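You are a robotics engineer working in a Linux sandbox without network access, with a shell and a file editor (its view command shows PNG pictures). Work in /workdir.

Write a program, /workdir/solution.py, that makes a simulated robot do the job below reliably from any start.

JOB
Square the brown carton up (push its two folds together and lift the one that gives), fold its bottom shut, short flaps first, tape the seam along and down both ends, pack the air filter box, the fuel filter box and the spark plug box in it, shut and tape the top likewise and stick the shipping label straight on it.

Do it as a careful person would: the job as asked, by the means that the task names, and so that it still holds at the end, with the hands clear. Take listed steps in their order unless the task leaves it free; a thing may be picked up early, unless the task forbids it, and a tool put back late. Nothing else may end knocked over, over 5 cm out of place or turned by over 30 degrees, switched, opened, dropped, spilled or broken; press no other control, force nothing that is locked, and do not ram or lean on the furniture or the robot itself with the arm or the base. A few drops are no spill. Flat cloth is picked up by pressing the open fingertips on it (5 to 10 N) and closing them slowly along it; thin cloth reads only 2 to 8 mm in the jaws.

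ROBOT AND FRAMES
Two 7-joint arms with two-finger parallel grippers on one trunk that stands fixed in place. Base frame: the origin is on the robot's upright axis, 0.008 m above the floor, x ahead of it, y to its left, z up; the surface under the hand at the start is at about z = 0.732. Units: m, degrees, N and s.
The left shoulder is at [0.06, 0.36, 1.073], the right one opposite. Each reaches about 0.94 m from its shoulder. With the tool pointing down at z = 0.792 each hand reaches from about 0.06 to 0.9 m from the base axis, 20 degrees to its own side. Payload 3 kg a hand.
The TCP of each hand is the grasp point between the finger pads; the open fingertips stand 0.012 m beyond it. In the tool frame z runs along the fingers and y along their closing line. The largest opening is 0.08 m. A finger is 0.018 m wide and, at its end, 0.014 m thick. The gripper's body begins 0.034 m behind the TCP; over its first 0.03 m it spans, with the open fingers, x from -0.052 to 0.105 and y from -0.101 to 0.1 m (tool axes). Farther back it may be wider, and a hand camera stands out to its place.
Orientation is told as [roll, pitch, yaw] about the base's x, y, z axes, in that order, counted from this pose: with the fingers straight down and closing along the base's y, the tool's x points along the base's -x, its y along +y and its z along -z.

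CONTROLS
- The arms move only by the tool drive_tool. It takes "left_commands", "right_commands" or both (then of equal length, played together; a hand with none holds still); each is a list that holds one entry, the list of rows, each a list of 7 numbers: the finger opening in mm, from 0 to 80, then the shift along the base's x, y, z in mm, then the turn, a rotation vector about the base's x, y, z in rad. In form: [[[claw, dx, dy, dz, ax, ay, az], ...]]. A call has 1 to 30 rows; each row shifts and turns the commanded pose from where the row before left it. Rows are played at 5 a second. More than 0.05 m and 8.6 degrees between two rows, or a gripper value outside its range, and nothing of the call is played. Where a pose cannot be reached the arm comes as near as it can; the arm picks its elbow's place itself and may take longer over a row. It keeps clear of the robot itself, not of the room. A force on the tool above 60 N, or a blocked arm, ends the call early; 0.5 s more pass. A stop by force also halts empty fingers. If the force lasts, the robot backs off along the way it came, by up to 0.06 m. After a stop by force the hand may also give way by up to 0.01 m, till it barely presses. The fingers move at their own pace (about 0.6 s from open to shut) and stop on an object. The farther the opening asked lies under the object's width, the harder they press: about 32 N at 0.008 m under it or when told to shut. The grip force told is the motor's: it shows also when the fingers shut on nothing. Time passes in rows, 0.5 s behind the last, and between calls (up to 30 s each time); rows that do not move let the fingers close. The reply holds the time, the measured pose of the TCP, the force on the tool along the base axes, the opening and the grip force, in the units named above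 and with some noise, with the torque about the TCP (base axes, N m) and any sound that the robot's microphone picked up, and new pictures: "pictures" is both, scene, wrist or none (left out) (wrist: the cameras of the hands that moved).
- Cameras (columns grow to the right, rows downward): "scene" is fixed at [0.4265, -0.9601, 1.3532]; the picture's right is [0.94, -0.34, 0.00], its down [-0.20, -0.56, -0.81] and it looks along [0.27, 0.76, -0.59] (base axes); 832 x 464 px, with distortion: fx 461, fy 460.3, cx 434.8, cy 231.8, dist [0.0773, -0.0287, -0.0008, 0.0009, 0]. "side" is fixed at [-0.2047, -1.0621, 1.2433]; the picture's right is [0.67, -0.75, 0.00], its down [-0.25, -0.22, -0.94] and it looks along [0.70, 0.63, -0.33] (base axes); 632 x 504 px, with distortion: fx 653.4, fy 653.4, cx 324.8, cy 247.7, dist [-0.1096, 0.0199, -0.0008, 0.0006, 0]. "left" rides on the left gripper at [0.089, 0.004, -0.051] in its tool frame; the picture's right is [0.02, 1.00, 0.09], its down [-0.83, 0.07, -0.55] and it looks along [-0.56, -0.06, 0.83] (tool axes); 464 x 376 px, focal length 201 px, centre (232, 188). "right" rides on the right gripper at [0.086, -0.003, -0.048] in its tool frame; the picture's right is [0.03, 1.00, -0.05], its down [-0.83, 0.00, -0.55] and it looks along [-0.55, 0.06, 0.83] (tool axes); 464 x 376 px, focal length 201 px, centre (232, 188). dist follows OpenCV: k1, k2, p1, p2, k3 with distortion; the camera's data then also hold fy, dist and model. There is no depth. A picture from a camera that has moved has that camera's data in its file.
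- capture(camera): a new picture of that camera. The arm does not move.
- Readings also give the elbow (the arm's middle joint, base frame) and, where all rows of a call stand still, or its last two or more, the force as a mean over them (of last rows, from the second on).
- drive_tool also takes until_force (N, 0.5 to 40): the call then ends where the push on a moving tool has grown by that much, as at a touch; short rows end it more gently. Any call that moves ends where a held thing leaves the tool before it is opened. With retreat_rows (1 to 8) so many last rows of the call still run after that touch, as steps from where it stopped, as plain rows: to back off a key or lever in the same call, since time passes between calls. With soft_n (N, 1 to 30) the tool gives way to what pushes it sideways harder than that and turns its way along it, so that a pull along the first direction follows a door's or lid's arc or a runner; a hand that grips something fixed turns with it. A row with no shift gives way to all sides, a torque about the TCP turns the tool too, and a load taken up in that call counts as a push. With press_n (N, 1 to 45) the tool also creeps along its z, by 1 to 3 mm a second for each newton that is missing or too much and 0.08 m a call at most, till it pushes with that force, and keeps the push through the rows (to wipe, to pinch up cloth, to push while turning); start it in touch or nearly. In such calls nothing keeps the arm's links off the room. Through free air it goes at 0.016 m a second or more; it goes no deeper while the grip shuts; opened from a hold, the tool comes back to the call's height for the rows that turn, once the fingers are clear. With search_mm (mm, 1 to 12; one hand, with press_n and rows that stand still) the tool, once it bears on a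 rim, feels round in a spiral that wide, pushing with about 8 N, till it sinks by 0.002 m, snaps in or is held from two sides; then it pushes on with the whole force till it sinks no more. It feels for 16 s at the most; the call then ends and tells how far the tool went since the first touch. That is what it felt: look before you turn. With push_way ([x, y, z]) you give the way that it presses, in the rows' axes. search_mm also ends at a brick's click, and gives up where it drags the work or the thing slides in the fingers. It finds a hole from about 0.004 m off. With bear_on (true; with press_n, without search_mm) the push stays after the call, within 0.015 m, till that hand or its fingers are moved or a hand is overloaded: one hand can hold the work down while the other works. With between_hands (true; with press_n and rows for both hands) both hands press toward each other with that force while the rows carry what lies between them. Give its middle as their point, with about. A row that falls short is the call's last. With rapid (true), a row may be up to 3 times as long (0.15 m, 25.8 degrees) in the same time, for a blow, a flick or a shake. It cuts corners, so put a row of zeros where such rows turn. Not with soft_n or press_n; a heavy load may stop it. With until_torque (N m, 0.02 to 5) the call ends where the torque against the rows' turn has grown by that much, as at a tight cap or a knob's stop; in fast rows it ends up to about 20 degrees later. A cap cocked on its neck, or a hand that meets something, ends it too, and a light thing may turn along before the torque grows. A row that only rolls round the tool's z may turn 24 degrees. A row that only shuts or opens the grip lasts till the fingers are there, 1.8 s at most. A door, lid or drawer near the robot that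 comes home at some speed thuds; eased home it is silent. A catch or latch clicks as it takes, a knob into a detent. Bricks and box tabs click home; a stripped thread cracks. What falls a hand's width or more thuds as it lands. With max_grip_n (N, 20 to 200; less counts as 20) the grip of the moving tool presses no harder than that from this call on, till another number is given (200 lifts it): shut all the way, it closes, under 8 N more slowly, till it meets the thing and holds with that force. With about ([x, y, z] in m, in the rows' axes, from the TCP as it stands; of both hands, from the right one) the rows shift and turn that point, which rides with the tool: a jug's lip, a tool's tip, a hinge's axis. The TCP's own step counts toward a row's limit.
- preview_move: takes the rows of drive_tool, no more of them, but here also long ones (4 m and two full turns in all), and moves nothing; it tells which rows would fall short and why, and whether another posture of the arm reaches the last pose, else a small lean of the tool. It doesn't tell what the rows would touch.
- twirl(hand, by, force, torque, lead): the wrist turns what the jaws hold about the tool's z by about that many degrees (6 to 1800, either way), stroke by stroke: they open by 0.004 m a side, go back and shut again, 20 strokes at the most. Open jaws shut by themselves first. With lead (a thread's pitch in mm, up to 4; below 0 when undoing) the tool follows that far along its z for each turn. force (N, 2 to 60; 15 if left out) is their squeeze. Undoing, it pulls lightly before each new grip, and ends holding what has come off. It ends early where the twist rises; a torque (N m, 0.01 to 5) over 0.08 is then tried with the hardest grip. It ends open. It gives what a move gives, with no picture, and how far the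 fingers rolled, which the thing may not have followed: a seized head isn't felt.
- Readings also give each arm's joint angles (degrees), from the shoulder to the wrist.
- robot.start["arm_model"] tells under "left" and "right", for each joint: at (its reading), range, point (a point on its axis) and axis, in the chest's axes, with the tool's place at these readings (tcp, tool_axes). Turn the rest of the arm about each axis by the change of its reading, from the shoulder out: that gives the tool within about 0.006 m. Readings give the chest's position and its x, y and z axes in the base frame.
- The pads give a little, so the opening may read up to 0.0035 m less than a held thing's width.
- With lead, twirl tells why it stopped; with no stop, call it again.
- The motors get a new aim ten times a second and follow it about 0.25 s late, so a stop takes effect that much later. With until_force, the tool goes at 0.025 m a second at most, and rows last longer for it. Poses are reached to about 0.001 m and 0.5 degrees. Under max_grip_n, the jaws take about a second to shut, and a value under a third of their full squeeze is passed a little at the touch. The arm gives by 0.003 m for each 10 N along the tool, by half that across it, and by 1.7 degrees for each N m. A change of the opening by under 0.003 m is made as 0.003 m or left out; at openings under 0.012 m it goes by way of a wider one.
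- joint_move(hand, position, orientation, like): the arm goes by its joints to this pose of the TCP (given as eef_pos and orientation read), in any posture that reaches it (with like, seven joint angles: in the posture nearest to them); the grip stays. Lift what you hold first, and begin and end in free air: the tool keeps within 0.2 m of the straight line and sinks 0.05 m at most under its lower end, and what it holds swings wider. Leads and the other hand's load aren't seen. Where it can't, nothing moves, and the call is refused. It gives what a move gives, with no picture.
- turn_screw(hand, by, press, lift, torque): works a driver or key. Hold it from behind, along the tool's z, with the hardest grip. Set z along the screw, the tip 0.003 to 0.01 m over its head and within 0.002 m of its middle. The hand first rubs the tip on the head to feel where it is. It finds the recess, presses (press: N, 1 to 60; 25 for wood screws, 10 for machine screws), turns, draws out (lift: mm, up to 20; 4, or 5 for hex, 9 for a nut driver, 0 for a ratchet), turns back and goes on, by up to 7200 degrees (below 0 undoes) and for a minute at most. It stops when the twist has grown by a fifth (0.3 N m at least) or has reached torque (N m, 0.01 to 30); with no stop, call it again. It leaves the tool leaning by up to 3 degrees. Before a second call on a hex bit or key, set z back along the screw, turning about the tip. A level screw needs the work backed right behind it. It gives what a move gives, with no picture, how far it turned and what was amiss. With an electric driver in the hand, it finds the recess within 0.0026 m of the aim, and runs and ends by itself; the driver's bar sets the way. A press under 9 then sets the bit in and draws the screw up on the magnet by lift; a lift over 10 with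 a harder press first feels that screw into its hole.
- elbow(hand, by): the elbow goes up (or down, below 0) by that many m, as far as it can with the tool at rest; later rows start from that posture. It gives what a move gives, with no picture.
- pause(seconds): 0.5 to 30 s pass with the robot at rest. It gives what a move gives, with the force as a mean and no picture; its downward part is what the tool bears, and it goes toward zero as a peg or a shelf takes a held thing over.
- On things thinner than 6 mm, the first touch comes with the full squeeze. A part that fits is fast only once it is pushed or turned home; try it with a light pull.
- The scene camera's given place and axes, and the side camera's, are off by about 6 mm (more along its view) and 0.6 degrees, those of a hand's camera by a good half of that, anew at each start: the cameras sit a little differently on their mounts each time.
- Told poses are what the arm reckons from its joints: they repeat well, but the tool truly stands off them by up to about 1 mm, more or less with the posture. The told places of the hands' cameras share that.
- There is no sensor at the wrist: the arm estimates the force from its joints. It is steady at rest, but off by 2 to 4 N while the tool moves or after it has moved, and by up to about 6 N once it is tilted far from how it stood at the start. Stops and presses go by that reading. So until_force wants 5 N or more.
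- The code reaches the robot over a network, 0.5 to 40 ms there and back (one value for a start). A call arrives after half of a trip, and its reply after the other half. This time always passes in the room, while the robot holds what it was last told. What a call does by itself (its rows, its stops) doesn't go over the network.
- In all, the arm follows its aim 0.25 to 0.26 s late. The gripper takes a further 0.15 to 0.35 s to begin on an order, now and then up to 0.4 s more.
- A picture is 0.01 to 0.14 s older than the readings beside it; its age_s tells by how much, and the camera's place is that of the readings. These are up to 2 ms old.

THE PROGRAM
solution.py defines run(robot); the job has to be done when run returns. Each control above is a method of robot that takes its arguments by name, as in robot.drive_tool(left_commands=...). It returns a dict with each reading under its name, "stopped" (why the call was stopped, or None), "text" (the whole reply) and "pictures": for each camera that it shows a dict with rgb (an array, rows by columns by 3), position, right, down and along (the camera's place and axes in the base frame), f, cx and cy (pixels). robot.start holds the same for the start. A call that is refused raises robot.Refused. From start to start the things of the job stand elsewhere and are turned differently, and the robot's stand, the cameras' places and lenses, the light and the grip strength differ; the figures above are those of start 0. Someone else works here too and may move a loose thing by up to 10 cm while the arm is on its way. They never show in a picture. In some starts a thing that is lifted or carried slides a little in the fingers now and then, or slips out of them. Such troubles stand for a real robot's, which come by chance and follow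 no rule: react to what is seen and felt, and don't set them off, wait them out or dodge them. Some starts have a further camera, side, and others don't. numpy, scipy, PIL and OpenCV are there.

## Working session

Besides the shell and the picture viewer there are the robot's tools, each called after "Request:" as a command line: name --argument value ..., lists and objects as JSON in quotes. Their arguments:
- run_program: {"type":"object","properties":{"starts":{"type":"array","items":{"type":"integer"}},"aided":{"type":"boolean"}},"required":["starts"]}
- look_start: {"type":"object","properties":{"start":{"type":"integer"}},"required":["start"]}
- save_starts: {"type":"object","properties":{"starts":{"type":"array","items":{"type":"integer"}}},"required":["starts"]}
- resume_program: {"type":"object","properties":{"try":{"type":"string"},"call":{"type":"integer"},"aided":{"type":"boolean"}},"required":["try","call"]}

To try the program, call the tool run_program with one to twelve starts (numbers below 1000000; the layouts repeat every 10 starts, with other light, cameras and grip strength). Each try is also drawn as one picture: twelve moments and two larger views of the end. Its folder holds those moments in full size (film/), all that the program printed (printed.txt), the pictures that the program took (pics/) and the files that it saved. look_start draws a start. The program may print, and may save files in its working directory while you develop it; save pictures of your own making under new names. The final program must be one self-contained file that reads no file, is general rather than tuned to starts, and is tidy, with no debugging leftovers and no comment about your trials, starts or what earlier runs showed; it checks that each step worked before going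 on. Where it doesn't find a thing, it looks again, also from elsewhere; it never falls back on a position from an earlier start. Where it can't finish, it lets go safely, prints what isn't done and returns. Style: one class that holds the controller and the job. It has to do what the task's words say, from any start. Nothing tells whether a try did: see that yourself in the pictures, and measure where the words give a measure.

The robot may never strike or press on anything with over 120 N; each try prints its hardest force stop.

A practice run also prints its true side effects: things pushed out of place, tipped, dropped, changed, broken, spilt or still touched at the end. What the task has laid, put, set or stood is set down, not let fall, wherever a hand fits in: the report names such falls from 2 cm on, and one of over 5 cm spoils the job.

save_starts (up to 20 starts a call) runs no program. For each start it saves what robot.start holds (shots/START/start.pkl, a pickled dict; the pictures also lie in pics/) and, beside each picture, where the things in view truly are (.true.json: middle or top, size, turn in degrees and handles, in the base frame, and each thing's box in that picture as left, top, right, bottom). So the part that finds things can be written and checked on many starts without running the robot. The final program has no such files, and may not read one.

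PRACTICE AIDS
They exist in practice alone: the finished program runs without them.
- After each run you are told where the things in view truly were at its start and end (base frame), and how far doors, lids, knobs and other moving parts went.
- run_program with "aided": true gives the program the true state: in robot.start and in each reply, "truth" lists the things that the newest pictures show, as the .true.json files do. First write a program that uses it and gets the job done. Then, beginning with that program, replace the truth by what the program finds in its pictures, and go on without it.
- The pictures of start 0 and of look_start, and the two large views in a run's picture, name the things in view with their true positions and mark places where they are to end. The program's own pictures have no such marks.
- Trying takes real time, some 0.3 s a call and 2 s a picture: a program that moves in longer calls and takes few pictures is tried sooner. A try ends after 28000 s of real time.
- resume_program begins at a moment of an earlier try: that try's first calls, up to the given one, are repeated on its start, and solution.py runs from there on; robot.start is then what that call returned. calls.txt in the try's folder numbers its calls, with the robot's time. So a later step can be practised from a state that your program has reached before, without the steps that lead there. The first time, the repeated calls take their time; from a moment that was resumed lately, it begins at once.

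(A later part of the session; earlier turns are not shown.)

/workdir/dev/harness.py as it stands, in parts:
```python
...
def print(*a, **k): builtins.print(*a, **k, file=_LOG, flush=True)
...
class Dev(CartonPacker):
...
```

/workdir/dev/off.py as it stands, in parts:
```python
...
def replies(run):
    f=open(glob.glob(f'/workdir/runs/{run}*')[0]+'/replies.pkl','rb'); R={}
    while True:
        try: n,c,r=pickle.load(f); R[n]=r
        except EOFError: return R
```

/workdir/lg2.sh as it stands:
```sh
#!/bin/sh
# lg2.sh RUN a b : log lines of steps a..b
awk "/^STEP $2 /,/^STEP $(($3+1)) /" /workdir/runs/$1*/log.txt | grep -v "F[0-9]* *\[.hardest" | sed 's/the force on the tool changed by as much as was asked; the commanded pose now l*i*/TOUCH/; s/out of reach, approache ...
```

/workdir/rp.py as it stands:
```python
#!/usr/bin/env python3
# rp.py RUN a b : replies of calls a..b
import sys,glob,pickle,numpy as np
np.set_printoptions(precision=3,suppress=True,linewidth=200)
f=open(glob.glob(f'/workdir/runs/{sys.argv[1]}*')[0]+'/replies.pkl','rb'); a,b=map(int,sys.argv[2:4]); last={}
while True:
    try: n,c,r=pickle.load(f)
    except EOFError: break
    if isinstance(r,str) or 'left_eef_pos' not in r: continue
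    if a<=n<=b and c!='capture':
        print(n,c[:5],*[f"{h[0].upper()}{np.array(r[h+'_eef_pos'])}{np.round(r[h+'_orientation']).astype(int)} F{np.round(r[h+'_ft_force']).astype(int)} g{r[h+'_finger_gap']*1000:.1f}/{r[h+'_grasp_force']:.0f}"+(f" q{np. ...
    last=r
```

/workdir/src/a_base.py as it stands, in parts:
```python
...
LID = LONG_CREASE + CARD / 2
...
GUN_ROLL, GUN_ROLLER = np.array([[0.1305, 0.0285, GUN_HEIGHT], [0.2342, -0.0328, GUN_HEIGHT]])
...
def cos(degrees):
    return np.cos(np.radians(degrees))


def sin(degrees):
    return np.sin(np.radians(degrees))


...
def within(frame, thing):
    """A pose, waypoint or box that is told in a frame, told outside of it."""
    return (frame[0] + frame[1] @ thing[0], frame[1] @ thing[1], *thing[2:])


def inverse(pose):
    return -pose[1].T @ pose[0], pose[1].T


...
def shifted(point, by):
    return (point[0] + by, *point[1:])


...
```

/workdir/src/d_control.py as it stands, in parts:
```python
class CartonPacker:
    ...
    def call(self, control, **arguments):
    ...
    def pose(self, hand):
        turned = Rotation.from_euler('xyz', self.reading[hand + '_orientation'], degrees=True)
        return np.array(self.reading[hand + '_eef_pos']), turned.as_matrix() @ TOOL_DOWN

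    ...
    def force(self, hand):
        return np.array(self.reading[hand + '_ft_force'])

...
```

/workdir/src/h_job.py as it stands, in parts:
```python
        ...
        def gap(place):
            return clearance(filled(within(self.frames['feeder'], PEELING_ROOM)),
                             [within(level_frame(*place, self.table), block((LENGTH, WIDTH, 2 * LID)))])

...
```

View /workdir/pics/o.png

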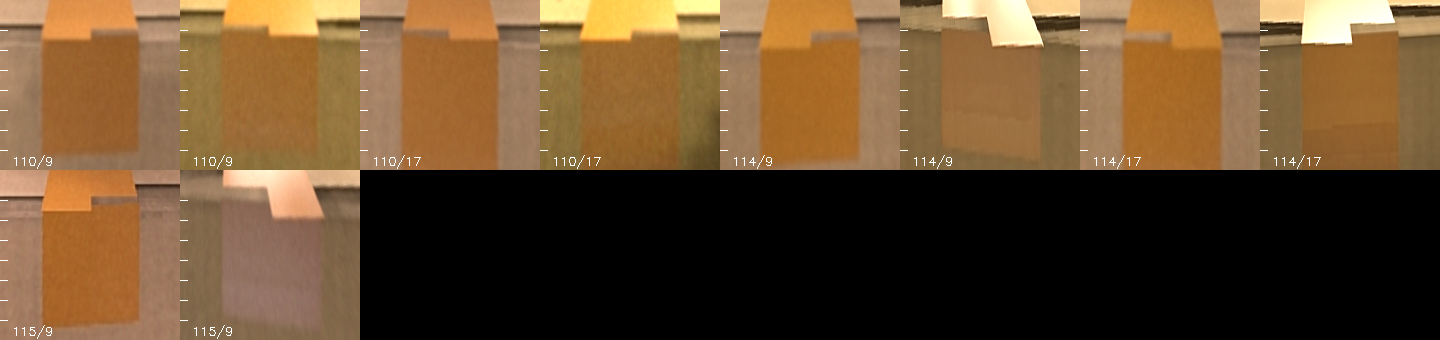

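```bash
cd /workdir && W=200 ./lg2.sh 118_start116 9 9 | head -120; cat tp.py
```

```text
STEP 9 taping the bottom (call 255, t 576, cpu 29)
 [261] gun v[259, 261] [0.97] [ 0.669 -0.677 23.239] [] true at [-0.3 0. 28.7] yaw 0.8
 [263] gun v[263] [1.0] [ 0.671 -0.676 23.342] [] true at [-2.5 0.4 28.7] yaw 0.7
 [276] carton v[274, 276] [0.88] [ 0.649 -0.087 -9.332] [88.6 54. 89.1 52.4 90. ] true th 88.1 at [ 1.1 -0.1 125.7] yaw 0.3 tilt 0.0 flaps [53, 91, 53, 92]
 [278] grip v[278] [0.88, 0.89, 0.89, 0.01, 0.42, 0.89, 0.89, 0.04, 0.88, 0.89, 0.89, 0.01, 0.42, 0.44, 0.43, 0.03] [0.3 0. 0.3] -10.6
 [283] confirm 0.73 2
tape_seam: the roller has not met the lid
 [304] drive_tool F5 ['heard: snap']
 [313] gun v[313] [0.96] [ 0.685 -0.672 22.987] [] true at [-3.9 0.4 28.7] yaw 0.0
 [317] gun v[315, 317] [0.96] [ 0.681 -0.674 22.684] [] true at [-0.1 0.6 28.7] yaw 0.3
 [319] gun v[319] [1.0] [ 0.683 -0.673 22.654] [] true at [-2.1 0.6 28.7] yaw 0.3
 [332] carton v[330, 332] [0.31, 0.9] [ 0.574 -0.068 -8.6 ] [88. 92.2 90. 88.2 90. ] true th 88.1 at [ 1.2 -0.3 125.7] yaw 0.2 tilt 0.0 flaps [90, 91, 90, 92]
fetch_gun: the carton has been moved
 [340] gun v[340] [0.97] [ 0.684 -0.674 22.235] [] true at [-2.2 0.4 28.7] yaw 0.8
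 [344] gun v[342, 344] [0.98] [ 0.683 -0.674 22.248] [] true at [-0.6 0.4 28.7] yaw 0.8
 [351] confirm 0.64 3
 [362] carton v[358, 362] [0.94] [ 0.651 -0.088 -9.89 ] [88.2 86.9 84.4 87.3 90. ] true th 87.8 at [ -0.1 0. 125.7] yaw 0.2 tilt 0.0 flaps [90, 91, 90, 92]
 [364] gun v[364] [1.0] [ 0.683 -0.674 22.201] [] true at [-1.4 0.5 28.7] yaw 0.8
 [377] carton v[375, 377] [0.95] [ 0.65 -0.088 -9.878] [88. 86.1 84.4 87.6 90. ] true th 87.8 at [ 1. -0.4 125.7] yaw 0.1 tilt 0.0 flaps [90, 91, 90, 92]
 [379] grip v[379] [0.83, 0.83, 0.83, 0.0, 0.83, 0.83, 0.83, 0.03, 0.83, 0.83, 0.84, 0.04, 0.48, 0.47, 0.45, 0.03] [0.2 0. 0.8] -11.1
 [383] confirm 0.68 3
tape_seam: the roller has not met the lid
 [404] drive_tool F5 ['heard: snap']
 [413] gun v[413] [1.0] [ 0.696 -0.67 21.8 ] [] true at [-4. 0.8 28.7] yaw 0.2
RuntimeError: the roller has not met the lid
#!/usr/bin/env python3
# tp.py RUN... : taping passes: roller (x,rise,slope) from the told pose, force in carton axes, gap, sounds
exec(open('/workdir/dev/off.py').read())
import os,re
for run in sys.argv[1:]:
    R=replies(run); d=glob.glob(f'/workdir/runs/{run}*')[0]; L=open(d+'/log.txt').read()
    for m in list(re.finditer(r'\[(\d+)\] grip v.*\] (\S+)\n',L))[:int(os.environ.get('K',2))]:
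        n0=int(m[1]); step=int(re.findall(r'STEP (\d+)',L[:m.start()])[-1]); j=state(run,step); sw=float(m[2])
        p=np.array(re.findall(r'carton v\[.*?\] \[.*?\] \[(.*?)\]',L[:m.start()])[-1].split(),float); lid=level_frame(*p,j.table+j.middle+LID); out=[]; last=None
        for n in range(n0+6,n0+45):
            r=R.get(n)
            if not isinstance(r,dict) or 'right_eef_pos' not in r: continue
            j.reading=r; g=within(inverse(lid),within(j.pose('right'),inverse(gun_grip(8-sw)))); c=(g[0]+g[1]@GUN_ROLLER)*1000
            if c[2]>60 and out and c[0]<0 or abs(c[1])>80: break
            if last is not None and np.abs(c-last).max()<0.3: continue
            last=c; F=j.force('right')@lid[1]; h=''.join(w.strip()[0].upper() for l in r['text'].splitlines() if 'heard' in l for w in l[6:].split(','))
            out.append(f"({c[0]:.0f},{c[2]:.0f},{np.degrees(np.arctan2(-g[1][2,0],g[1][0,0])):.0f})F{F[0]:.0f},{F[2]+4:.0f}g{j.gap('right')*1e4-220:.0f}{h}")
        print(run,step,f"grip {r['right_grasp_force']:.0f} swing {sw}:",*out)
```

```bash
cd /workdir && K=1 ./tp.py 118_start116 118_start110 118_start114; K=2 ./tp.py 118_start115; ./rp.py 118_start116 283 305 | cut -c1-220
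```

```text
118_start116 9 grip 20 swing -10.6: (147,-45,85)F1,-1g1 (127,-45,85)F2,0g1 (123,-44,86)F3,-1g4 (122,-44,87)F2,0g4 (118,-43,88)F3,-1g7 (112,-43,90)F3,-1g17 (105,-41,92)F3,-1g23 (99,-40,94)F3,-1g30 (94,-38,96)F3,2g39R (87,-37,98)F3,0g46 (81,-35,99)F4,-1g55 (76,-32,101)F4,-1g65 (70,-30,103)F2,-1g74 (112,15,89)F3,3g10R (105,8,89)F3,1g20 (105,4,89)F2,-0g20 (105,1,89)F3,-0g20 (105,-2,89)F2,-0g23 (105,-5,89)F3,-1g23 (105,-8,89)F3,-1g23 (101,-8,90)F-0,-1g1S (101,25,90)F-2,-2g1 (102,79,90)F-1,-2g1
118_start110 9 grip 46 swing 0.3: (147,-48,85)F-1,1g1 (126,-48,85)F2,0g1 (126,-48,85)F5,1g1R (125,-48,86)F4,1g1 (106,11,90)F-0,1g1R (102,9,90)F0,12g1R (16,9,96)F2,10g1RRR (15,9,97)F-0,12g1 (-48,11,40)F0,12g-1RRR (-48,11,40)F1,9g-1 (-133,-7,40)F-1,2g1RR (-122,-15,40)F-6,1g1R (-121,-13,40)F-7,1g1 (-120,-11,39)F-9,2g1 (-119,-42,38)F-6,3g1RR (-120,-46,48)F-2,-1g1 (-122,-47,54)F-4,1g1S (-157,-47,60)F1,0g1 (-157,-48,60)F-1,0g1 (-158,49,60)F-1,1g1
118_start114 9 grip 65 swing 0.5: (147,-45,85)F-1,0g1 (126,-45,85)F3,-1g1 (126,-44,85)F5,-1g1R (126,-44,86)F6,-0g1 (106,15,90)F0,-1g1RR (100,12,90)F2,7g1 (16,12,96)F2,8g1RR (16,12,96)F1,9g1 (-51,12,39)F2,7g-2RRRR (-52,12,40)F-0,10g-2 (-52,12,40)F1,8g-2 (-136,-7,40)F2,-0g1RR (-125,-11,40)F-1,-2g1 (-124,-11,39)F-3,-2g1R (-123,-10,39)F-4,-2g1 (-122,-39,38)F-4,0g1RR (-125,-45,48)F-0,-1g1 (-126,-45,54)F-2,-2g1S (-160,-45,60)F0,-1g1 (-161,-46,60)F-0,-1g1 (-161,48,60)F-1,-2g1
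118_start115 9 grip 23 swing -10.5: (147,-44,85)F-0,1g0 (126,-44,85)F4,-0g0 (125,-44,86)F5,0g0 (122,-43,87)F5,0g3 (120,-44,88)F4,1g6R (112,-42,90)F6,2g12 (106,-41,92)F5,2g19 (101,-40,93)F5,0g26 (94,-38,96)F5,0g34 (106,17,90)F0,5g0RR (102,17,90)F3,19g0 (16,17,97)F3,12g0RRR (16,16,97)F1,12g1 (-75,-1,49)F1,8g28RRR (-75,-1,49)F2,8g28 (-143,-13,48)F-3,13g46RR (-126,-21,47)F-3,10g61R (-126,-21,47)F-1,9g61 (-128,-28,47)F-1,10g75 (-128,-29,47)F-2,10g76 (-135,-2,48)F0,5g26 (-136,-2,48)F-0,5g26
118_start115 9 grip 23 swing -10.3: (127,-45,85)F3,2g0 (125,-44,86)F4,1g1 (121,-44,87)F4,1g4R (118,-43,88)F4,-0g7 (112,-42,89)F4,0g14 (105,-42,92)F3,-0g22 (99,-40,93)F3,-0g30 (106,15,90)F1,4g0RR (101,15,90)F4,17g0 (16,15,96)F2,11g0RRR (16,15,96)F1,12g0 (-71,0,47)F2,8g22RRR (-72,-0,47)F1,6g22 (-134,-3,40)F1,1g3RR (-123,-10,39)F-3,1g3 (-121,-8,39)F-3,1g6 (-119,-7,38)F-3,2g8 (-116,-4,36)F-3,1g14 (-111,0,34)F-2,1g21 (-108,5,33)F-3,1g27 (-103,9,31)F-3,0g34R (-99,14,29)F-3,0g44 (-95,18,27)F-3,-0g54 (-93,23,25)F-5,-1g61 (-89,29,23)F-5,1g72 (-88,-2,23)F-6,2g73RR (-123,-44,48)F-1,0g10 (-125,-45,54)F-4,2g7S (-159,-46,60)F1,0g1 (-158,-46,60)F1,1g1 (-159,48,60)F-1,-2g1
284 drive R[ 0.811 -0.115  1.063][ 15  71 -85] F[ 1 -1 -5] g22.1/20 
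285 drive R[ 0.79  -0.111  1.063][ 16  70 -84] F[ 2  0 -4] g22.1/20 
286 drive 
287 drive 
288 drive 
289 drive R[ 0.79  -0.112  1.064][  1  71 -98] F[ 3 -2 -5] g23.7/19 
290 drive 
291 drive 
292 drive R[ 0.791 -0.112  1.064][ -17   71 -116] F[ 3 -1 -2] g25.9/20  heard: rip
293 drive 
294 drive R[ 0.79  -0.112  1.064][ -27   69 -125] F[ 4 -3 -5] g27.5/21 
295 drive R[ 0.791 -0.112  1.064][ -32   68 -129] F[ 4 -2 -5] g28.5/20 
296 drive R[ 0.791 -0.112  1.064][ -37   67 -134] F[ 2 -1 -5] g29.4/20 
297 drive R[ 0.787 -0.112  1.122][  4  71 -95] F[ 2 -3 -1] g23.0/20  heard: rip
298 drive R[ 0.781 -0.11   1.115][  4  71 -96] F[ 3 -1 -3] g24.0/20 
299 drive R[ 0.781 -0.11   1.111][  4  71 -96] F[ 1 -3 -4] g24.0/20 
300 drive R[ 0.782 -0.11   1.107][  3  71 -96] F[ 3  0 -4] g24.0/21 
301 drive R[ 0.781 -0.11   1.105][  3  71 -96] F[ 2 -2 -4] g24.3/20 
302 drive R[ 0.782 -0.11   1.101][  3  71 -96] F[ 3 -1 -5] g24.3/20 
303 drive R[ 0.782 -0.11   1.098][  3  71 -96] F[ 3 -2 -5] g24.3/20 
304 drive L[ 0.57  -0.074  0.983][ 0  0 -9] F[ 1 -1  1] g79.7/0 R[ 0.781 -0.11   1.098][   0   71 -100] F[ 0  0 -5] g22.1/20  heard: snap
305 drive R[ 0.775 -0.148  1.131][   0   71 -100] F[-2 -1 -6] g22.1/20 
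```

```bash
cd /workdir && cat dev/x5.py; cat dev/harness.py; cat build.sh
```

```text
def go(self, *stages, **k):
    self.heard = ''
    self.move(self.gun_path(*stages), **{'step': 0.005, **k})
    lid = shifted(self.frames['carton'], (self.middle + LID) * Z)
    g = within(inverse(lid), within(self.pose('right'), inverse(self.held['right'][1]))); c = (g[0] + g[1] @ GUN_ROLLER) * 1000
    print(f'[{self.n}]', np.round(np.multiply(stages[-1], (1000, 1000, 1))), 'at', c.round(1), 'F', (self.force('right') @ lid[1]).round(0), 'M %.2f' % (np.array(self.reading['right_ft_torque']) @ lid[1][:, 1]), f"g{self.gap('right') * 1000:.1f}", self.heard)
Dev.go = go
def lay_tape(self):
    self.travel('left', self.lid_path((-0.08, 0, 0.05))['left'])
    self.move(self.lid_path((-0.08, 0, -0.0127)), step=0.008, hold=1)
    self.note('carton', self.frames['carton'], [self.forms['carton'][0], 90, 90, 90, 90])
    self.confirm_carton()
    self.go((0.152, 0.025, 96), (0.147, -TAPE_END, 83), step=0.04)
    for x in (0.125, 0.122, 0.12, 0.118, 0.115): self.go((x, -TAPE_END, 83))
    for x, z, S in ((0.113, -0.034, 83.6), (0.111, -0.024, 84.2), (0.109, -0.014, 84.8), (0.107, -0.003, 85.4)): self.go((x, z, S))
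    self.go((0.114, 0.006, 86), (0.114, 0.013, 86), (0.105, 0.014, 86))
    self.go((0.1, 0.008, 88))
    self.go((0.07, 0.008, 96), (0.017, 0.008, 96))
    self.move(self.lid_path((-0.08, 0, 0.04), (-0.08, 0.2, 0.05)), step=0.015)
    self.go(*np.linspace((0.017, 0.008, 96), (-0.053, 0.005, 40), 25), step=0.04)
    self.travel('left', self.lid_path((0.04, 0.17, 0.055, 26))['left'])
    self.move(self.lid_path((0.04, 0.05, 0.025, 26)))
    self.move(self.lid_path((0.04, 0.05, -0.011, 26)), step=0.005, hold=1)
    self.go((-0.117, 0.005, 40), step=0.004)
    self.go((-0.127, 0.008, 40), (-0.136, 0.004, 40), (-0.136, -0.003, 37), step=0.004)
    for x, z in ((-0.125, -0.006), (-0.119, -0.008), (-0.117, -0.012), (-0.117, -0.017), (-0.116, -0.022), (-0.116, -0.027), (-0.115, -0.033), (-0.115, -0.039)): self.go((x, z, 36))
    for s in (48, 54, 60):
        self.go((-0.122, -0.042, s), step=0.01, hold=2)
        if 'snap' in self.heard: break
    self.go((-0.16, -0.045, 60))
    self.move(self.lid_path((0.04, 0.05, 0.04, 26), (0, 0.25, 0.06, 26)), step=0.02)
Dev.lay_tape = lay_tape


# ================= development harness
import pickle, os, time, builtins, traceback
np.set_printoptions(precision=4, suppress=True, linewidth=170)
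_LOG = open('log.txt', 'w')
def print(*a, **k): builtins.print(*a, **k, file=_LOG, flush=True)
TRUE_NAMES = {'gun': 'red tape gun', 'label': 'shipping label', 'feeder': 'shipping label', 'board': 'leaflet'}
def true_carton(T):
    t = {k[13:]: v for k, v in T.items() if k.startswith('brown')}
    th = [t[k]['now'] if k != 'back wall' else 180 - t[k]['now'] for k in ('left wall', 'right wall', 'back wall') if k in t]
    th = th[0] if th else 90.
    s, h, e = 0.075 * cos(th), 0.075 * sin(th), 0.0017
    mid = dict(front=np.array([-s, 0, -h - e]), back=np.array([s, 0, h + e]), right=np.array([0.11 + e, 0, 0]), left=np.array([-0.11 - e, 0, 0]))
    A, B = [], []
    for k, v in t.items():
        w = k.split()
        if k == '': A.append(mid['front']); B.append(v['centre'])
        elif w[-1] == 'wall': A += [mid[w[0]], mid[w[0]] - 0.05 * Y]; B += [v['centre'], np.array(v['centre']) + 0.05 * np.array(v['axis'])]
        elif w[-1] == 'flap': A.append(mid[w[0]] + Y * (1 if w[1] == 'top' else -1) * (0.0505 if w[0] in ('front', 'back') else 0.047)); B.append(v['pivot'])
    if len(A) < 4: return None
    A, B = np.array(A), np.array(B)
    R = Rotation.align_vectors(B - B.mean(0), A - A.mean(0))[0].as_matrix(); C = B.mean(0) - R @ A.mean(0)
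    return C, R, th, {k: v for k, v in t.items() if 'flap' in k}, C + R @ mid['front']
class Dev(CartonPacker):
    n = 0; truth = {}; verbose = False; stale = True
    def call(self, control, **a):
        self.n += 1
        try: r = super().call(control, **a)
        except RuntimeError as e: self.n -= 1; print(f'   [{self.n}] {str(e)[:170]}'); raise
        if control == 'capture':
            self.truth = {**({} if self.stale else self.truth), **{t['name']: t for t in r.get('truth') or ()}}; self.stale = False
            return r
        ex = [l[:150] for l in r['text'].split('\n') if not l.startswith(('t:', 'left_', 'right_', 'chest', 'stops so far', 'stopped', 'heard: rip', 'right joints allow', 'left joints allow', 'hardest press'))]
        f = max(np.linalg.norm(self.force(h)) for h in HANDS)
        if ex or f > 35 or r['stopped'] and 'until_force' not in a: print(f'   [{self.n}] {control} F{f:.0f}', (r['stopped'] or '')[:110], ex)
        if self.verbose: self.tell()
        return r
    def tell(self, tag=''):
        F = self.frames['carton']
        print(f'   [{self.n}]', tag, *[f"{h[0].upper()} {(within(inverse(F), self.pose(h))[0] * 1000).round(1)} F{(self.force(h) @ F[1]).round(1)} g{self.gap(h) * 1000:.0f}" for h in HANDS])
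    def picture(self, hand):
        v = super().picture(hand); v['n'] = self.n
        pickle.dump({k: x for k, x in v.items() if k not in ('smooth', 'tones', 'free')}, open(f'v{self.n}.pkl', 'wb'))
        return v
    def peek(self, tag='', cam='scene'):
        self.stale = True; p = self.call('capture', camera=cam)['pictures'][cam]; pickle.dump(p, open(f'p{self.n}.pkl', 'wb'))
        print(f'   [{self.n}] peek', tag, self.versus('carton')); self.stale = True
    def versus(self, name):
        if name not in self.frames: return ''
        F = self.frames[name]
        if name == 'carton':
            t = true_carton(self.truth)
            if not t: return ''
            C, R, th, flaps, front = t; out = f'true th {th:.1f} at {((C if self.middle else front) - F[0]) @ F[1] * 1000 // 0.1 / 10} yaw {wrap(heading(R[:, 0]) - place_of(F)[2], 0, 180):.1f}'
            if self.middle:
                up = [v for v in flaps.values() if v['pivot'][2] > C[2]]
                out += f' tilt {np.degrees(np.arccos(min(abs(R[2, 1]), 1))):.1f} flaps ' + str([next((round(v['now']) for v in up if (np.array(v['pivot']) - C) @ F[1] @ d > 0.05), None) for d in (-Y, X, Y, -X)])
            return out
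        t = self.truth.get(TRUE_NAMES.get(name, name))
        if not t: return ''
        p = np.array(t['handles'][0] if name == 'gun' else t['centre'])
        return f"true at {(p - F[0]) @ F[1] * 1000 // 0.1 / 10} yaw {wrap(t['yaw'] + 90 * (name in ('label', 'feeder', 'board')) - place_of(F)[2], 0, 180):.1f}" + (f" scale {max(t['size']) / GOODS[name][0]:.3f} tilt {t.get('tilt')}" if name in GOODS else '')
    def locate(self, name, views, *a, **k):
        FITS.clear(); ok = super().locate(name, views, *a, **k); self.stale = True
        print(f"  [{self.n}] {name[:6]} v{[v['n'] for v in views]} {FITS}", *((np.round(place_of(self.frames[name]), 3), np.round(self.forms[name], 2 if name in GOODS else 1), self.versus(name)) if ok else ['NOT FOUND']))
        return ok
    def run(self, first=0, last=99):
        for i, (name, *step) in list(enumerate(self.steps()))[first:last + 1]:
            pickle.dump({k: v for k, v in self.__dict__.items() if k != 'robot'}, open(f'step{i}.pkl', 'wb'))
            print(f"STEP {i} {name} (call {self.n}, t {self.reading['t']:.0f}, cpu {time.process_time():.0f})")
            try: self.attempt(*step, **({'tries': TRIES} if TRIES else {}))
            except Exception: print(*traceback.format_exc().splitlines()[-1 if 'RuntimeError' in traceback.format_exc()[-300:] else -9:], sep='\n'); return
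        pickle.dump({k: v for k, v in self.__dict__.items() if k != 'robot'}, open(f'step{i + 1}.pkl', 'wb'))
        print(f"END (call {self.n}, t {self.reading['t']:.0f}, cpu {time.process_time():.0f})")
FITS = []; _fit = fit_outline
def fit_outline(*a, **k):
    r = _fit(*a, **k); FITS.append(round(float(r[1]), 2)); return r
class Tape:
    """Records the replies; with AT, first plays those of the earlier run up to that call."""
    def __init__(self, robot):
        self.robot, self.start, self.Refused, self.out, self.old = robot, robot.start, robot.Refused, open('replies.pkl', 'wb'), []
    def load(self, n):
        f = open(f'/workdir/runs/{RESUME}/replies.pkl', 'rb')
        while True:
            try: e = pickle.load(f)
            except EOFError: break
            if n < e[0] <= AT: self.old.append(e)
    def __getattr__(self, control):
        def call(**a):
            if self.old:
                _, c, r = self.old.pop(0); assert c == control, (self.job.n, c, control)
            else:
                try: r = getattr(self.robot, control)(**a)
                except self.Refused as e: r = str(e)
            pickle.dump((self.job.n, control, r), self.out); self.out.flush()
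            if isinstance(r, str): raise self.Refused(r)
            return r
        return call
def run(robot):
    robot = Tape(robot)
    if RESUME:
        j = Dev.__new__(Dev); j.__dict__.update(pickle.load(open(f'/workdir/runs/{RESUME}/step{FIRST}.pkl', 'rb'))); j.robot = robot; j.verbose = False; j.patch()
    else: j = Dev(robot)
    robot.job = j
    if AT: robot.load(j.n)
    j.run(FIRST, LAST)
_cg = Dev.check_gun_grip
def check_grip(self, view, hand='right'):
    views = [view]
    FITS.clear(); a = self.held[hand][1]
    try: _cg(self, view)
    finally: b = self.held[hand][1]; print(f"  [{self.n}] grip v{[v['n'] for v in views]} {FITS}", ((b[0] - a[0]) * 1000).round(1), np.degrees(rotvec(b[1] @ a[1].T))[1].round(1))
Dev.check_gun_grip = check_grip
def goods(self):
    self.stale = True; self.call('capture', camera='scene'); self.call('capture', camera='left'); self.call('capture', camera='right'); F = self.frames['carton']
    print('   goods', self.versus('carton'), *[f"\n     {n[:3]} {((np.array(t['centre']) - F[0]) @ F[1] * 1000).round()} yaw {wrap(t['yaw'] - place_of(F)[2], 0, 90):.0f} tilt {t.get('tilt')}" for n in GOODS for t in [self.truth.get(n)] if t])
Dev.goods = goods
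def patch(self):
    self.__dict__.setdefault('stances', dict.fromkeys(self.forms, 0)); self.__dict__.setdefault('flaws', [])
    if 'feeder' not in self.forms:
        for d in (self.frames, self.boxes): d['feeder'] = d.pop('label')
        self.forms['feeder'] = []; self.stances['feeder'] = 0
Dev.patch = patch
def confirm_carton(self):
    V = [self.picture(hand) for hand in HANDS]; share, _, values = self.fit('carton', V, place_of(self.frames['carton']))
    print(f"  [{self.n}] confirm {share:.2f} {apart(self.resting('carton', values[:3]), self.frames['carton']) * 1000:.0f}")
    if share < 0.3 or apart(self.resting('carton', values[:3]), self.frames['carton']) > 0.015:
        self.find('carton')
        raise RuntimeError('the carton is not where it was')
Dev.confirm_carton = confirm_carton
def let_go(self, hand, opening):
    n = self.held[hand][0]
    if n in GOODS: print(f"  [{self.n}] release {n[:3]} {GOODS[n][1] * self.forms[n][0] * 1000:.1f} gap {self.gap(hand) * 1000:.1f} F {self.reading[hand + '_grasp_force']:.1f}")
    CartonPacker.let_go(self, hand, opening)
Dev.let_go = let_go
def patch(self):
    self.__dict__.setdefault('clinging', set())
Dev.patch = patch
def drag(self, name, goal, *a):
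    print(f"  [{self.n}] drag {name[:3]} to", np.round(place_of(goal), 3)); return CartonPacker.drag(self, name, goal, *a)
Dev.drag = drag
#!/bin/sh
# build.sh            -> clean solution.py
# build.sh FIRST LAST [RUN|-] [TRIES] [extra.py] -> with the dev harness
cd /workdir; cat src/*.py > solution.py
if [ -n "$1" ]; then
  R=""; [ -n "$3" ] && [ "$3" != "-" ] && R=$(basename $(ls -d runs/$3* | head -1))
  cat dev/harness.py $5 >> solution.py
  echo "FIRST, LAST, RESUME, TRIES, AT = $1, $2, '$R', ${4:-0}, ${AT:-0}" >> solution.py
  [ -n "$R" ] && python3 -c "import pickle;print('$R call',pickle.load(open('runs/$R/step$1.pkl','rb'))['n'])"
fi
python3 -m py_compile solution.py
```

```bash
cd /workdir && cat src/e_seeing.py
```

```text
    # ------------------------------------------------------------ seeing

    def picture(self, hand):
        picture = self.call('capture', camera=hand)['pictures'][hand]
        return self.developed(dict(picture, hand=hand, told=camera_pose(picture), tool=self.pose(hand),
                                   gap=self.gap(hand), other=self.joints(OTHER[hand])))

    def developed(self, view):
        """The view with what is known of its camera's place and colours applied."""
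        hand = view['hand']
        gain, offset = self.balance.get(hand, (1, 0))
        view = dict(view, camera=corrected(view['told'], self.camera_error[hand]), smooth=view['rgb'].astype(np.float32),
                    tones=(tones(view['rgb']) * gain + offset).astype(np.float32))
        return dict(view, free=unhidden(view, arm_spheres(OTHER[hand], view['other'][None])[0]))

    def view_from(self, hand, eye, target, body=None):
        """A view of a target from as near to a place as the arm gets, with the hand on the given side of its camera."""
        home = unit((SHOULDER[hand] - eye) * LEVEL)
        if body is None:
            body = home if unit(target - eye)[2] < -0.9 else (target - eye) * LEVEL
        poses = []
        for place in eye + np.arange(0, 0.4, 0.02)[:, None] * home:
            camera = aim(target - place, np.cross(body, target - place)) @ turn(X, -11)
            poses.append(opened(within((place, camera), inverse(self.mount[hand])), 80))
        joints, strain = easiest(hand, poses)
        tight = np.array([max(0.02 - clearance(spheres, self.obstacles()), 0) for spheres in arm_spheres(hand, joints)])
        self.travel(hand, [poses[np.argmin(strain + (tight / 0.01) ** 2 + 0.15 * np.arange(len(poses)))]])
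        return self.picture(hand)

    def balance_colours(self, views):
        """Scales each camera's tones so that the table and the card read the same in both."""
        places = GRID[(np.abs(GRID[..., 0] - 0.77) < 0.17) & (np.abs(GRID[..., 1] + 0.27) < 0.55)][::5] + self.table * Z
        for hand in HANDS:
            values = np.vstack([sample(tones(view['rgb']), pixels)[sample(view['free'], pixels) > 0.99]
                                for view in views if view['hand'] == hand for pixels in [project(view, places)]])
            table = np.median(values[values[:, 0] < np.percentile(values[:, 0], 45)], axis=0)
            warm = values[values[:, 0] > table[0] + 0.5]
            card = np.median(warm[warm[:, 0] >= np.percentile(warm[:, 0], 25)], axis=0) if len(warm) > 50 else table + 0.95 * X
            gain = np.array([0.95 / (card[0] - table[0])] * 2 + [1])
            middle = np.r_[(table + card)[:2] / 2, table[2]]
            self.balance[hand] = gain, [0.14, 0.06, 0] - gain * middle
        return [self.developed(view) for view in views]

    def find_table_edges(self, views):
        """The front, left and right edges, each as (inward normal, offset)."""
        chart = footprints(views, 'table', [self.table])
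        chart[footprints(views, 'card', [self.table]) > 0] = 0

        def edge(yaw, cells):
            normal = turn(Z, yaw) @ X
            depth = np.round(GRID[cells] @ normal / CELL).astype(int)
            behind = np.cumsum(np.bincount(depth - depth.min(), chart[cells])[::-1])[::-1]
            return behind.max(), yaw, normal, (depth.min() + behind.argmax()) * CELL

        middle = (GRID[..., 0] < 0.85) & (np.abs(GRID[..., 1] + 0.25) < 0.45)
        _, yaw, normal, offset = max((edge(yaw, middle) for yaw in np.arange(-30, 30.1, 0.5)), key=lambda e: e[0])
        strip = np.abs(GRID @ normal - offset - 0.17) < 0.15
        self.table_edges = [(normal, offset), edge(yaw - 90, strip & (GRID[..., 1] > -0.2))[2:],
                            edge(yaw + 90, strip & (GRID[..., 1] < -0.2))[2:]]

    def inset(self, points):
        """How far inside the table's edges the points lie."""
        return np.min([points @ normal - offset for normal, offset in self.table_edges], axis=0)

    def model(self, name, form):
        """The colour of a thing, the parts of it that have that colour, and the room that it takes.

        The form of a box is its scale, that of the carton the angle of its walls and its upper flaps.
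        A thing's stance is 0 while it lies flat; that of a box is 1 on its edge and 2 on its end.
        """
        if name == 'feeder':
            return 'white', [WAITING_LABEL], [WAITING_LABEL, FEEDER_BODY]
        if name == 'label':
            return 'white', [LABEL_SHEET], [HANGING_LABEL]
        if name == 'board':
            return 'pale', [BOARD_FACE], [BOARD_FACE]
        if name == 'gun' and self.stances[name]:
            pose = gun_lying(*GUN_STANCES[self.stances[name]])
            return 'any', *[[within(pose, part) for part in parts] for parts in ([GUN_HANDLE, *GUN_TAPE, *GUN_PLATE], GUN_BODY)]
        if name == 'gun':
            return 'red', GUN_RED_PARTS, GUN_BODY
        if name in GOODS:
            box = block((GOODS[name] * form[0])[[[0, 1, 2], [0, 2, 1], [1, 2, 0]][self.stances[name]]])
            return name, [box], [box]
        panels = standing_carton(self.middle, form[0], form[1:]) if self.middle else lying_carton(form[0])
        return 'card', panels, panels

    def note(self, name, frame, form=None):
        """Keeps a thing's place in mind; what lies in the carton goes along with it."""
        if name == 'carton' and self.middle == LID:
            for inside in [other for other in GOODS if self.in_carton(self.frames[other][0])]:
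                self.note(inside, within(frame, within(inverse(self.frames[name]), self.frames[inside])))
        self.frames[name] = frame
        self.forms[name] = np.array(self.forms[name] if form is None else form, float)
        self.boxes[name] = [within(frame, box) for box in self.model(name, self.forms[name])[2]]

    def search(self, name, views):
        """The rough x, y and yaw of a thing anywhere on the table, and how clearly it shows."""
        on_table = (self.inset(GRID) > -0.02) & (GRID @ self.table_edges[0][0] - self.table_edges[0][1] < 0.7)
        colour, parts, _ = self.model(name, self.forms[name])

        def chart(colour, *heights):
            return footprints(views, colour, self.table + np.array(heights))

        if name == 'feeder':
            white, dark = chart('white', FEEDER[2]), chart('dark', FEEDER[2])
            rim = [block((0.1, 0.016, 0), LABEL_OVERHANG, y) for y in (-0.05, 0.05)]
            return best_place(lambda yaw: on_table * (mean_under(white, stencil(parts, yaw))
                                                      + mean_under(dark, stencil(rim, yaw))) / 2, np.arange(-90, 90, 6))
        if name == 'board':
            pale, table = chart('pale', 0), chart('table', 0)
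            foot, before = ([block((0.02, 0.42, 0), x)] for x in (0.01, -0.01))
            beside = [block((0.02, 0.03, 0), 0.01, y) for y in (-0.23, 0.23)]
            return best_place(lambda yaw: on_table * (2 * mean_under(pale, stencil(foot, yaw)) + sum(
                mean_under(table, stencil(zone, yaw)) for zone in (before, beside))) / 4, np.arange(-45, 46, 2))
        if name == 'gun' and self.stances[name]:
            red, tape = chart('red', parts[0][0][2] + 0.008), chart('tape', 0.056)
            handle, bare_roll = [block((0.12, 0.026, 0))], [block((0.06, 0.025, 0), 0.13, 2.1 * parts[1][0][1])]
            return best_place(lambda yaw: on_table * np.minimum(stands_out(red, handle, yaw), mean_under(tape, stencil(bare_roll, yaw))),
                              np.arange(-180, 180, 5))
        if name == 'gun':
            shows, yaws = chart(colour, 0.048), np.arange(-180, 180, 5)
        else:
            points = np.vstack([corners(box) for box in parts])
            if name == 'carton' and self.middle:
                points = points[points[:, 2] < self.middle + LID]
                points[:, :2] = np.clip(points[:, :2], [-END_WALL, -SIDE_WALL], [END_WALL, SIDE_WALL])
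            shows, yaws = chart(colour, 0.003, points[:, 2].max()), np.arange(-180, 0, 4 if name == 'carton' else 7.5)
            parts = [block(np.ptp(points, axis=0), *(points.min(0) + points.max(0))[:2] / 2)]
        return best_place(lambda yaw: on_table * stands_out(shows, parts, yaw), yaws)

    def in_carton(self, place):
        return self.middle == LID and (np.abs((place[:2] - self.frames['carton'][0][:2]) @ self.frames['carton'][1][:2, :2]) < [END_WALL, SIDE_WALL]).all()

    def resting(self, name, place):
        """The frame of a thing that lies at an x, y and yaw: on the table, on the lid, in the carton or on a box in it."""
        level = self.table
        if name == 'label' and self.in_carton(place):
            level += 2 * LID
        elif name in GOODS and self.in_carton(place):
            under = [box for other in list(GOODS)[:list(GOODS).index(name)] for box in self.boxes[other]
                     if clearance(np.r_[place[:2], box[0][2], 0], [box]) < 0]
            level = max([level + 2 * CARD] + [middle[2] + half[2] for middle, _, half in under])
        return level_frame(*place, level)

    def shape(self, name, values):
        frame = self.resting(name, values[:3])
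        return [within(frame, box) for box in self.model(name, values[3:3 + len(self.forms[name])])[1]]

    def fit(self, name, views, place):
        """The share of a thing's outline that the views show near a place, its stance, and the place and form that fit."""
        form = self.forms[name]
        freedom = [5, 20, 20, 20, 20] if name not in GOODS else [0.002] if name in self.homes else [0.05]
        spread = [0.02, 0.02, 10, *freedom[:len(form)]]
        reaches = (12, 7, 4, 3) if self.camera_error['left'].any() else (12, 8, 6)
        values, share = fit_outline(views, lambda values: self.shape(name, values), self.model(name, form)[0], [*place, *form], spread, reaches)
        if name in GOODS:
            share *= abs(values[3] - 1) < 0.18
        if name == 'gun':
            roll = np.vstack([corners((middle, axes, 0.7 * half)) for middle, axes, half in self.shape(name, values)[1:9]])
            seen, alike = np.sum([[sample(image, project(view, roll)).sum() for image in (view['free'], view['free'] * likeness(view, 'any'))]
                                  for view in views], axis=0)
            share *= 1.25 * (seen > 0) if self.stances[name] else alike > 0.8 * seen
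        return share, self.stances[name], values

    def locate(self, name, views):
        """Fits a thing to the views: as it lay last, or else as it shows best. Returns whether it was found."""
        last, stance = self.frames.get(name), self.stances[name]
        if name in GOODS:
            screens = [box for other in ('carton', 'feeder', *GOODS) if other != name for box in self.boxes.get(other, ())]
            views = [dict(view, screens=screens) for view in views]
        fits = [self.fit(name, views, place_of(last)) if last else (0, stance, None)]
        for self.stances[name] in STANCES.get(name, [0]) if fits[0][0] < 0.8 else ():
            place, score = self.search(name, views)
            if last and name in ('carton', 'label', *GOODS):
                place[2] = wrap(place[2], place_of(last)[2], 180)
            if score > 0.2:
                fits.append(self.fit(name, views, place))
        share, found, values = max(fits, key=lambda fit: fit[0] + 0.05 * (fit is fits[0]) + 0.05 * (fit[1] == stance))
        self.stances[name] = found if share > 0.5 else stance
        if share > 0.5:
            self.note(name, self.resting(name, values[:3]), values[3:])
        return share > 0.5

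    def has_moved(self, name, view):
        """Whether a thing between the open fingers shows better some way along its length than where it was."""
        colour, parts, _ = self.model(name, self.forms[name])
        pixels = np.argwhere(view['free'])[::11, ::-1]
        votes = sample(cv2.morphologyEx(likeness(view, colour), cv2.MORPH_CLOSE, np.ones((9, 9), np.uint8)), pixels) - 0.5
        return abs(max(np.arange(-0.1, 0.101, 0.004), key=lambda x: votes @ covered(
            view, pixels, [within(self.frames[name], shifted(part, x * X)) for part in parts]))) > 0.01

    def check_gun_grip(self, view):
        """Sees how the gun truly lies between the fingers, where it can slide and swing."""
        grip = self.held['right'][1]
        matt = dict(view, tones=cv2.morphologyEx(view['tones'], cv2.MORPH_CLOSE, np.ones((9, 1), np.uint8)))

        def slipped(values):
            return grip[0] + [values[0], 0, values[1]], turn(Y, values[2]) @ grip[1], grip[2]

        def shape(values):
            return [within(within(self.pose('right'), inverse(slipped(values))), part) for part in GUN_TAPE]

        fits = [fit_outline([matt], shape, 'tape', [slide, 0, swing], [0.01, 0.002, 8])
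                for slide in (0, -0.015, 0.015, -0.03) for swing in (0, -6, -12, 6)]
        values, share = max(fits, key=lambda fit: fit[1] - 3 * abs(fit[0][0]))
        if share < 0.4:
            raise RuntimeError('the gun does not show in the hand')
        self.held['right'] = 'gun', slipped(values)
        if apart(slipped(values), gun_grip()) > 0.024:
            raise RuntimeError('the gun has slid in the fingers')

    def overview(self, shift=0.0, ahead=0.2):
        """Views of the whole table from above."""
        eyes = [(hand, np.array([0.7 - abs(shift), y + shift, 1.16]))
                for hand, y in (('right', -0.66), ('left', 0.0), ('left', 0.3), ('right', -0.33))]
        return [self.view_from(hand, eye, eye + ahead * X - Z) for hand, eye in eyes]

    def flanking_views(self, name):
        """A view of a thing's last place from either side."""
        middle = np.mean([box[0] for box in self.boxes[name]], axis=0)
        return [self.view_from(hand, middle + [-0.12, 0.22 * SIDE[hand], 0.25], middle) for hand in HANDS]

    def further_views(self, name):
        """Sets of views for a search: round a thing's last place, into the open carton, and over the whole table."""
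        if name in self.frames:
            yield self.flanking_views(name)
        if name in GOODS and self.middle == LID:
            yield [self.view_carton(hand, (-0.02, 0.04 * SIDE[hand], 0.2), -0.1 * Z) for hand in HANDS]
        yield self.overview(0.04, 0.45)
        yield self.overview(-0.1)

    def find(self, name, views=None):
        if not (views and self.locate(name, views) or any(self.locate(name, more) for more in self.further_views(name))):
            raise RuntimeError(f'the {name} is not to be found')

    def find_all(self, views):
        self.find_table_edges(views)
        for name in THINGS:
            self.stances[name] = 0
            self.find(name, views)

    def confirm_carton(self):
        """Checks from where the hands stand that the carton has not been moved while they were on their way."""
        share, _, values = self.fit('carton', [self.picture(hand) for hand in HANDS], place_of(self.frames['carton']))
        if share < 0.3 or apart(self.resting('carton', values[:3]), self.frames['carton']) > 0.015:
            self.find('carton')
            raise RuntimeError('the carton is not where it was')

    def calibrate_cameras(self):
        """Finds how the cameras truly sit on the hands, from views of the flat carton."""
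        frame, views = self.frames['carton'], []
        for hand in HANDS:
            end = frame[0] + frame[1] @ X * (WIDTH / 2 - 0.1 * SIDE[hand])
            for eye, body in (((-0.03, 0, 0.34), (-1, 0.3, 0)), ((-0.08, 0.04, 0.2), (1, 0, 0)), ((-0.02, 0.15, 0.15), (0, -1, 0))):
                mirror = np.array([1, SIDE[hand], 1])
                views.append(self.view_from(hand, end + eye * mirror, end, body * mirror))

        def camera(view, values):
            return corrected(view['told'], values[4:].reshape(2, 6)[HANDS.index(view['hand'])])

        self.find('carton', views[3:4])
        values, share = fit_outline(views, lambda values: self.shape('carton', values), 'card',
                                       [*place_of(self.frames['carton']), FLAT_ANGLE, *np.zeros(12)],
                                       [0.02, 0.02, 5, 0.5] + ([0.005] * 3 + [0.007] * 3) * 2, (28, 16, 9, 5, 3, 3), camera)
        if share < 0.6:
            raise RuntimeError('the views of the carton do not agree')
        self.camera_error = dict(zip(HANDS, values[4:].reshape(2, 6)))
        self.note('carton', level_frame(*values[:3], self.table), values[3:4])
```

```bash
cd /workdir && cat dev/off.py | head -40; python3 - <<'E'
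exec(open('/workdir/dev/off.py').read())
R=replies('118_start116')
for n in (263,278):
    print([t for t in R[n]['truth'] if 'gun' in t['name']])
E
```

```text
import glob,pickle,json,sys,time,types
exec(''.join(open(f).read() for f in sorted(glob.glob('/workdir/src/*.py'))))
np.set_printoptions(precision=3,suppress=True,linewidth=170)
def save(n,im): cv2.imwrite(f'/workdir/pics/{n}.png',np.ascontiguousarray(im[...,::-1]))
def packer(s=0): return CartonPacker(types.SimpleNamespace(start=pickle.load(open(f'/workdir/shots/{s}/start.pkl','rb'))))
def draw(view,boxes,colour,im=None,k=2):
    im=cv2.resize(view['rgb'],None,fx=k,fy=k,interpolation=cv2.INTER_CUBIC) if im is None else im
    for b in boxes:
        for a,c in EDGES:
            P=b[0]+np.array([a,c])*b[2]@b[1].T
            if ((P-view['camera'][0])@view['camera'][1][:,2]).min()>0.01:
                p=((project(view,P)+0.5)*k-0.5).round().astype(int); cv2.line(im,p[0].tolist(),p[1].tolist(),(255,0,255),1)
    if colour:
        for p in outline_matches(view,boxes,colour,3)[2]: cv2.circle(im,((p+0.5)*k-0.5).round().astype(int).tolist(),1,(0,255,0),-1)
    return im
def sheet(ims,cols):
    ims=list(ims)+[0*ims[0]]*(-len(ims)%cols); return np.vstack([np.hstack(ims[i:i+cols]) for i in range(0,len(ims),cols)])
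T=pickle.load(open('/workdir/dev/truth.pkl','rb'))
def old_views(s):
    j=packer(s); V=[]
    for h in HANDS:
        p0=j.robot.start['pictures'][h]; j.mount[h]=within(inverse(j.pose(h)),(p0['position'],aim(p0['along'],p0['right'])))
        p=pickle.load(open(f'/workdir/runs/003_start{s}/{h[0]}.pkl','rb')); told=(p['position'],aim(p['along'],p['right']))
        V.append(j.developed(dict(p,hand=h,told=told,tool=within(told,inverse(j.mount[h])),gap=0.08,other=np.radians([-60,-20,0,90,0,90,0]))))
    j.table=T[s]['brown carton']['foot_top_z'][0]
    return j,V
def true_pose(th,n):
    t=th.get({'carton':'brown carton','gun':'red tape gun','label':'shipping label','board':'leaflet'}.get(n,n))
    return t and [*(t['handles'][0] if n=='gun' else t['centre'])[:2],t['yaw']+90*(n in('label','board'))]
def state(run,step):
    j=CartonPacker.__new__(CartonPacker); j.dir=glob.glob(f'/workdir/runs/{run}*')[0]; j.__dict__.update(pickle.load(open(f'{j.dir}/step{step}.pkl','rb'))); j.forms.update({n:j.forms[n][:1] for n in GOODS}); j.__dict__.setdefault('clinging',set()); return j
def vw(j,n): return j.developed(pickle.load(open(f'{j.dir}/v{n}.pkl','rb')))
def replies(run):
    f=open(glob.glob(f'/workdir/runs/{run}*')[0]+'/replies.pkl','rb'); R={}
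    while True:
        try: n,c,r=pickle.load(f); R[n]=r
        except EOFError: return R
[{'name': 'red tape gun', 'centre': [0.748, -0.623, 0.775], 'size': [0.307, 0.125, 0.058], 'yaw': 24.0, 'tilt': 0, 'foot_top_z': [0.746, 0.804], 'handles': [[0.669, -0.677, 0.775]]}]
[{'name': 'red tape gun', 'centre': [0.849, -0.112, 1.141], 'size': [0.307, 0.125, 0.058], 'yaw': 82.0, 'tilt': 100, 'foot_top_z': [0.984, 1.297], 'handles': [[0.829, -0.126, 1.233]]}]
```

```bash
cd /workdir && cat > dev/x6.py <<'E'
_mv = Dev.move
def move(self, paths, *a, **k):
    h0 = len(self.heard)
    r = _mv(self, paths, *a, **k)
    if getattr(self, 'taping', 0) and 'right' in paths and 'right' in self.held:
        lid = shifted(self.frames['carton'], (self.middle + LID) * Z); F = self.force('right') @ lid[1]; M = np.array(self.reading['right_ft_torque']) @ lid[1][:, 1]
        g = within(inverse(lid), within(self.pose('right'), inverse(self.held['right'][1]))); c = (g[0] + g[1] @ GUN_ROLLER) * 1000; out = ''
        tcp = (self.pose('right')[0] - lid[0]) @ lid[1]; gap = self.gap('right')
        t = [t for t in self.call('capture', camera='right')['truth'] if 'gun' in t['name']]
        if t:
            H, C = ((np.array(p) - lid[0]) @ lid[1] for p in (t[0]['handles'][0], t[0]['centre'])); d = C - H
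            s = np.degrees(np.arctan2(-d[2], d[0])) + 10.36; A = np.array([cos(s), d[1] / 0.094, -sin(s)]); N = np.array([sin(s), 0, cos(s)]); R = (H + 0.2342 * A - 0.0328 * N) * 1000
            out = f'true ({R[0]:.0f},{R[2]:.0f},{s:.0f}) y{R[1]:.0f} grip {(tcp - H) @ A * 1000:.0f}'
        print(f"[{self.n}] told ({c[0]:.0f},{c[2]:.0f},{np.degrees(np.arctan2(-g[1][2,0],g[1][0,0])):.0f}) {out} F{F[0]:.0f},{F[2] + 4:.0f} M{M:.2f} g{gap * 1e4 - 220:.0f}", self.heard[h0:].replace('heard: ', ''))
    return r
Dev.move = move
_lt = Dev.lay_tape
def lay_tape(self):
    self.taping = 1
    try: _lt(self)
    finally: self.taping = 0
Dev.lay_tape = lay_tape
E
AT=283 ./build.sh 9 9 118_start116 1 dev/x6.py
```

```text
118_start116 call 255
```

Request:
resume_program --try "118_start116" --call 283 --aided true

```text
start 116: the program ran to its end; ended at 667 s after 50 calls; force stops 0; side effects: none; picture: runs/119_start116/film.png
truly, at the start (base frame, m): brown carton middle [0.703, -0.138, 0.747], turned -86.0 degrees; air filter box middle [0.68, 0.252, 0.765], turned 167.0 degrees; brown carton inside top [0.658, -0.141, 0.824], turned -86.0 degrees; fuel filter box middle [0.796, 0.106, 0.765], turned 158.0 degrees; spark plug box middle [0.667, 0.139, 0.759], turned 64.0 degrees; shipping label middle [0.857, 0.215, 0.821], turned -113.0 degrees; brown carton back bottom flap middle [0.625, -0.294, 0.756], turned to 0.0 degrees (shut 90.0, open 0.0); brown carton right bottom flap middle [0.631, -0.329, 0.75], turned to -0.0 degrees (shut 90.0, open 0.0); brown carton back wall middle [0.714, -0.287, 0.756], turned to 178.0 degrees (shut 90.0, open 0.0); brown carton right wall middle [0.716, -0.323, 0.75], turned to 2.0 degrees (shut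 90.0, open 0.0); brown carton front bottom flap middle [0.614, -0.144, 0.747], turned to 0.0 degrees (shut 90.0, open 0.0); brown carton left bottom flap middle [0.616, -0.109, 0.754], turned to 0.0 degrees (shut 90.0, open 0.0); brown carton back top flap middle [0.802, -0.281, 0.756], turned to 0.0 degrees (shut 90.0, open 0.0); brown carton right top flap middle [0.801, -0.316, 0.75], turned to -0.0 degrees (shut 90.0, open 0.0); brown carton left wall middle [0.7, -0.103, 0.754], turned to 2.0 degrees (shut 90.0, open 0.0); brown carton front top flap middle [0.791, -0.131, 0.747], turned to 0.0 degrees (shut 90.0, open 0.0)
truly, at the end (base frame, m): brown carton middle [0.564, -0.146, 0.872], turned -9.0 degrees; air filter box middle [0.68, 0.252, 0.765], turned 167.0 degrees; brown carton inside top [0.576, -0.07, 0.917], turned -9.0 degrees; fuel filter box middle [0.756, 0.335, 0.765], turned 158.0 degrees; spark plug box middle [0.661, 0.361, 0.759], turned 65.0 degrees; shipping label middle [0.857, 0.215, 0.821], turned -113.0 degrees; brown carton front bottom flap middle [0.57, -0.108, 0.922], turned to 90.4 degrees (shut 90.0, open 0.0); brown carton back bottom flap middle [0.587, -0.033, 0.923], turned to 90.4 degrees (shut 90.0, open 0.0); brown carton left bottom flap middle [0.505, -0.06, 0.918], turned to 92.0 degrees (shut 90.0, open 0.0); brown carton right bottom flap middle [0.651, -0.08, 0.918], turned to 91.4 degrees (shut 90.0, open 0.0); red tape gun middle [0.76, -0.621, 0.775], turned 23.0 degrees; brown carton back wall middle [0.593, 0.005, 0.872], turned to 91.9 degrees (shut 90.0, open 0.0); brown carton left wall middle [0.468, -0.053, 0.872], turned to 88.1 degrees (shut 90.0, open 0.0); brown carton right wall middle [0.689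, -0.087, 0.872], turned to 88.1 degrees (shut 90.0, open 0.0); brown carton front top flap middle [0.565, -0.146, 0.783], turned to 0.6 degrees (shut 90.0, open 0.0); brown carton back top flap middle [0.592, 0.004, 0.783], turned to 1.5 degrees (shut 90.0, open 0.0)
truly, parts that move: brown carton back bottom flap turns from 90 (shut) to 0 (open) degrees: 0 at the start, -87.3 to 90.4 on the way, 90.4 at the end; brown carton right bottom flap turns from 90 (shut) to 0 (open) degrees: -0 at the start, -0 to 150.5 on the way, 91.4 at the end; brown carton back wall turns from 90 (shut) to 0 (open) degrees: 178 at the start, 45.2 to 178 on the way, 91.9 at the end; brown carton right wall turns from 90 (shut) to 0 (open) degrees: 2 at the start, 2 to 134.8 on the way, 88.1 at the end; brown carton front bottom flap turns from 90 (shut) to 0 (open) degrees: 0 at the start, -88.4 to 90.4 on the way, 90.4 at the end; brown carton left bottom flap turns from 90 (shut) to 0 (open) degrees: 0 at the start, 0 to 151.3 on the way, 92 at the end; brown carton back top flap turns from 90 (shut) to 0 (open) degrees: 0 at the start, 0 to 1.5 on the way, 1.5 at the end; brown carton right top flap turns from 90 (shut) to 0 (open) degrees: -0 at the start, -0 to -0 on the way, 0 at the end
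```

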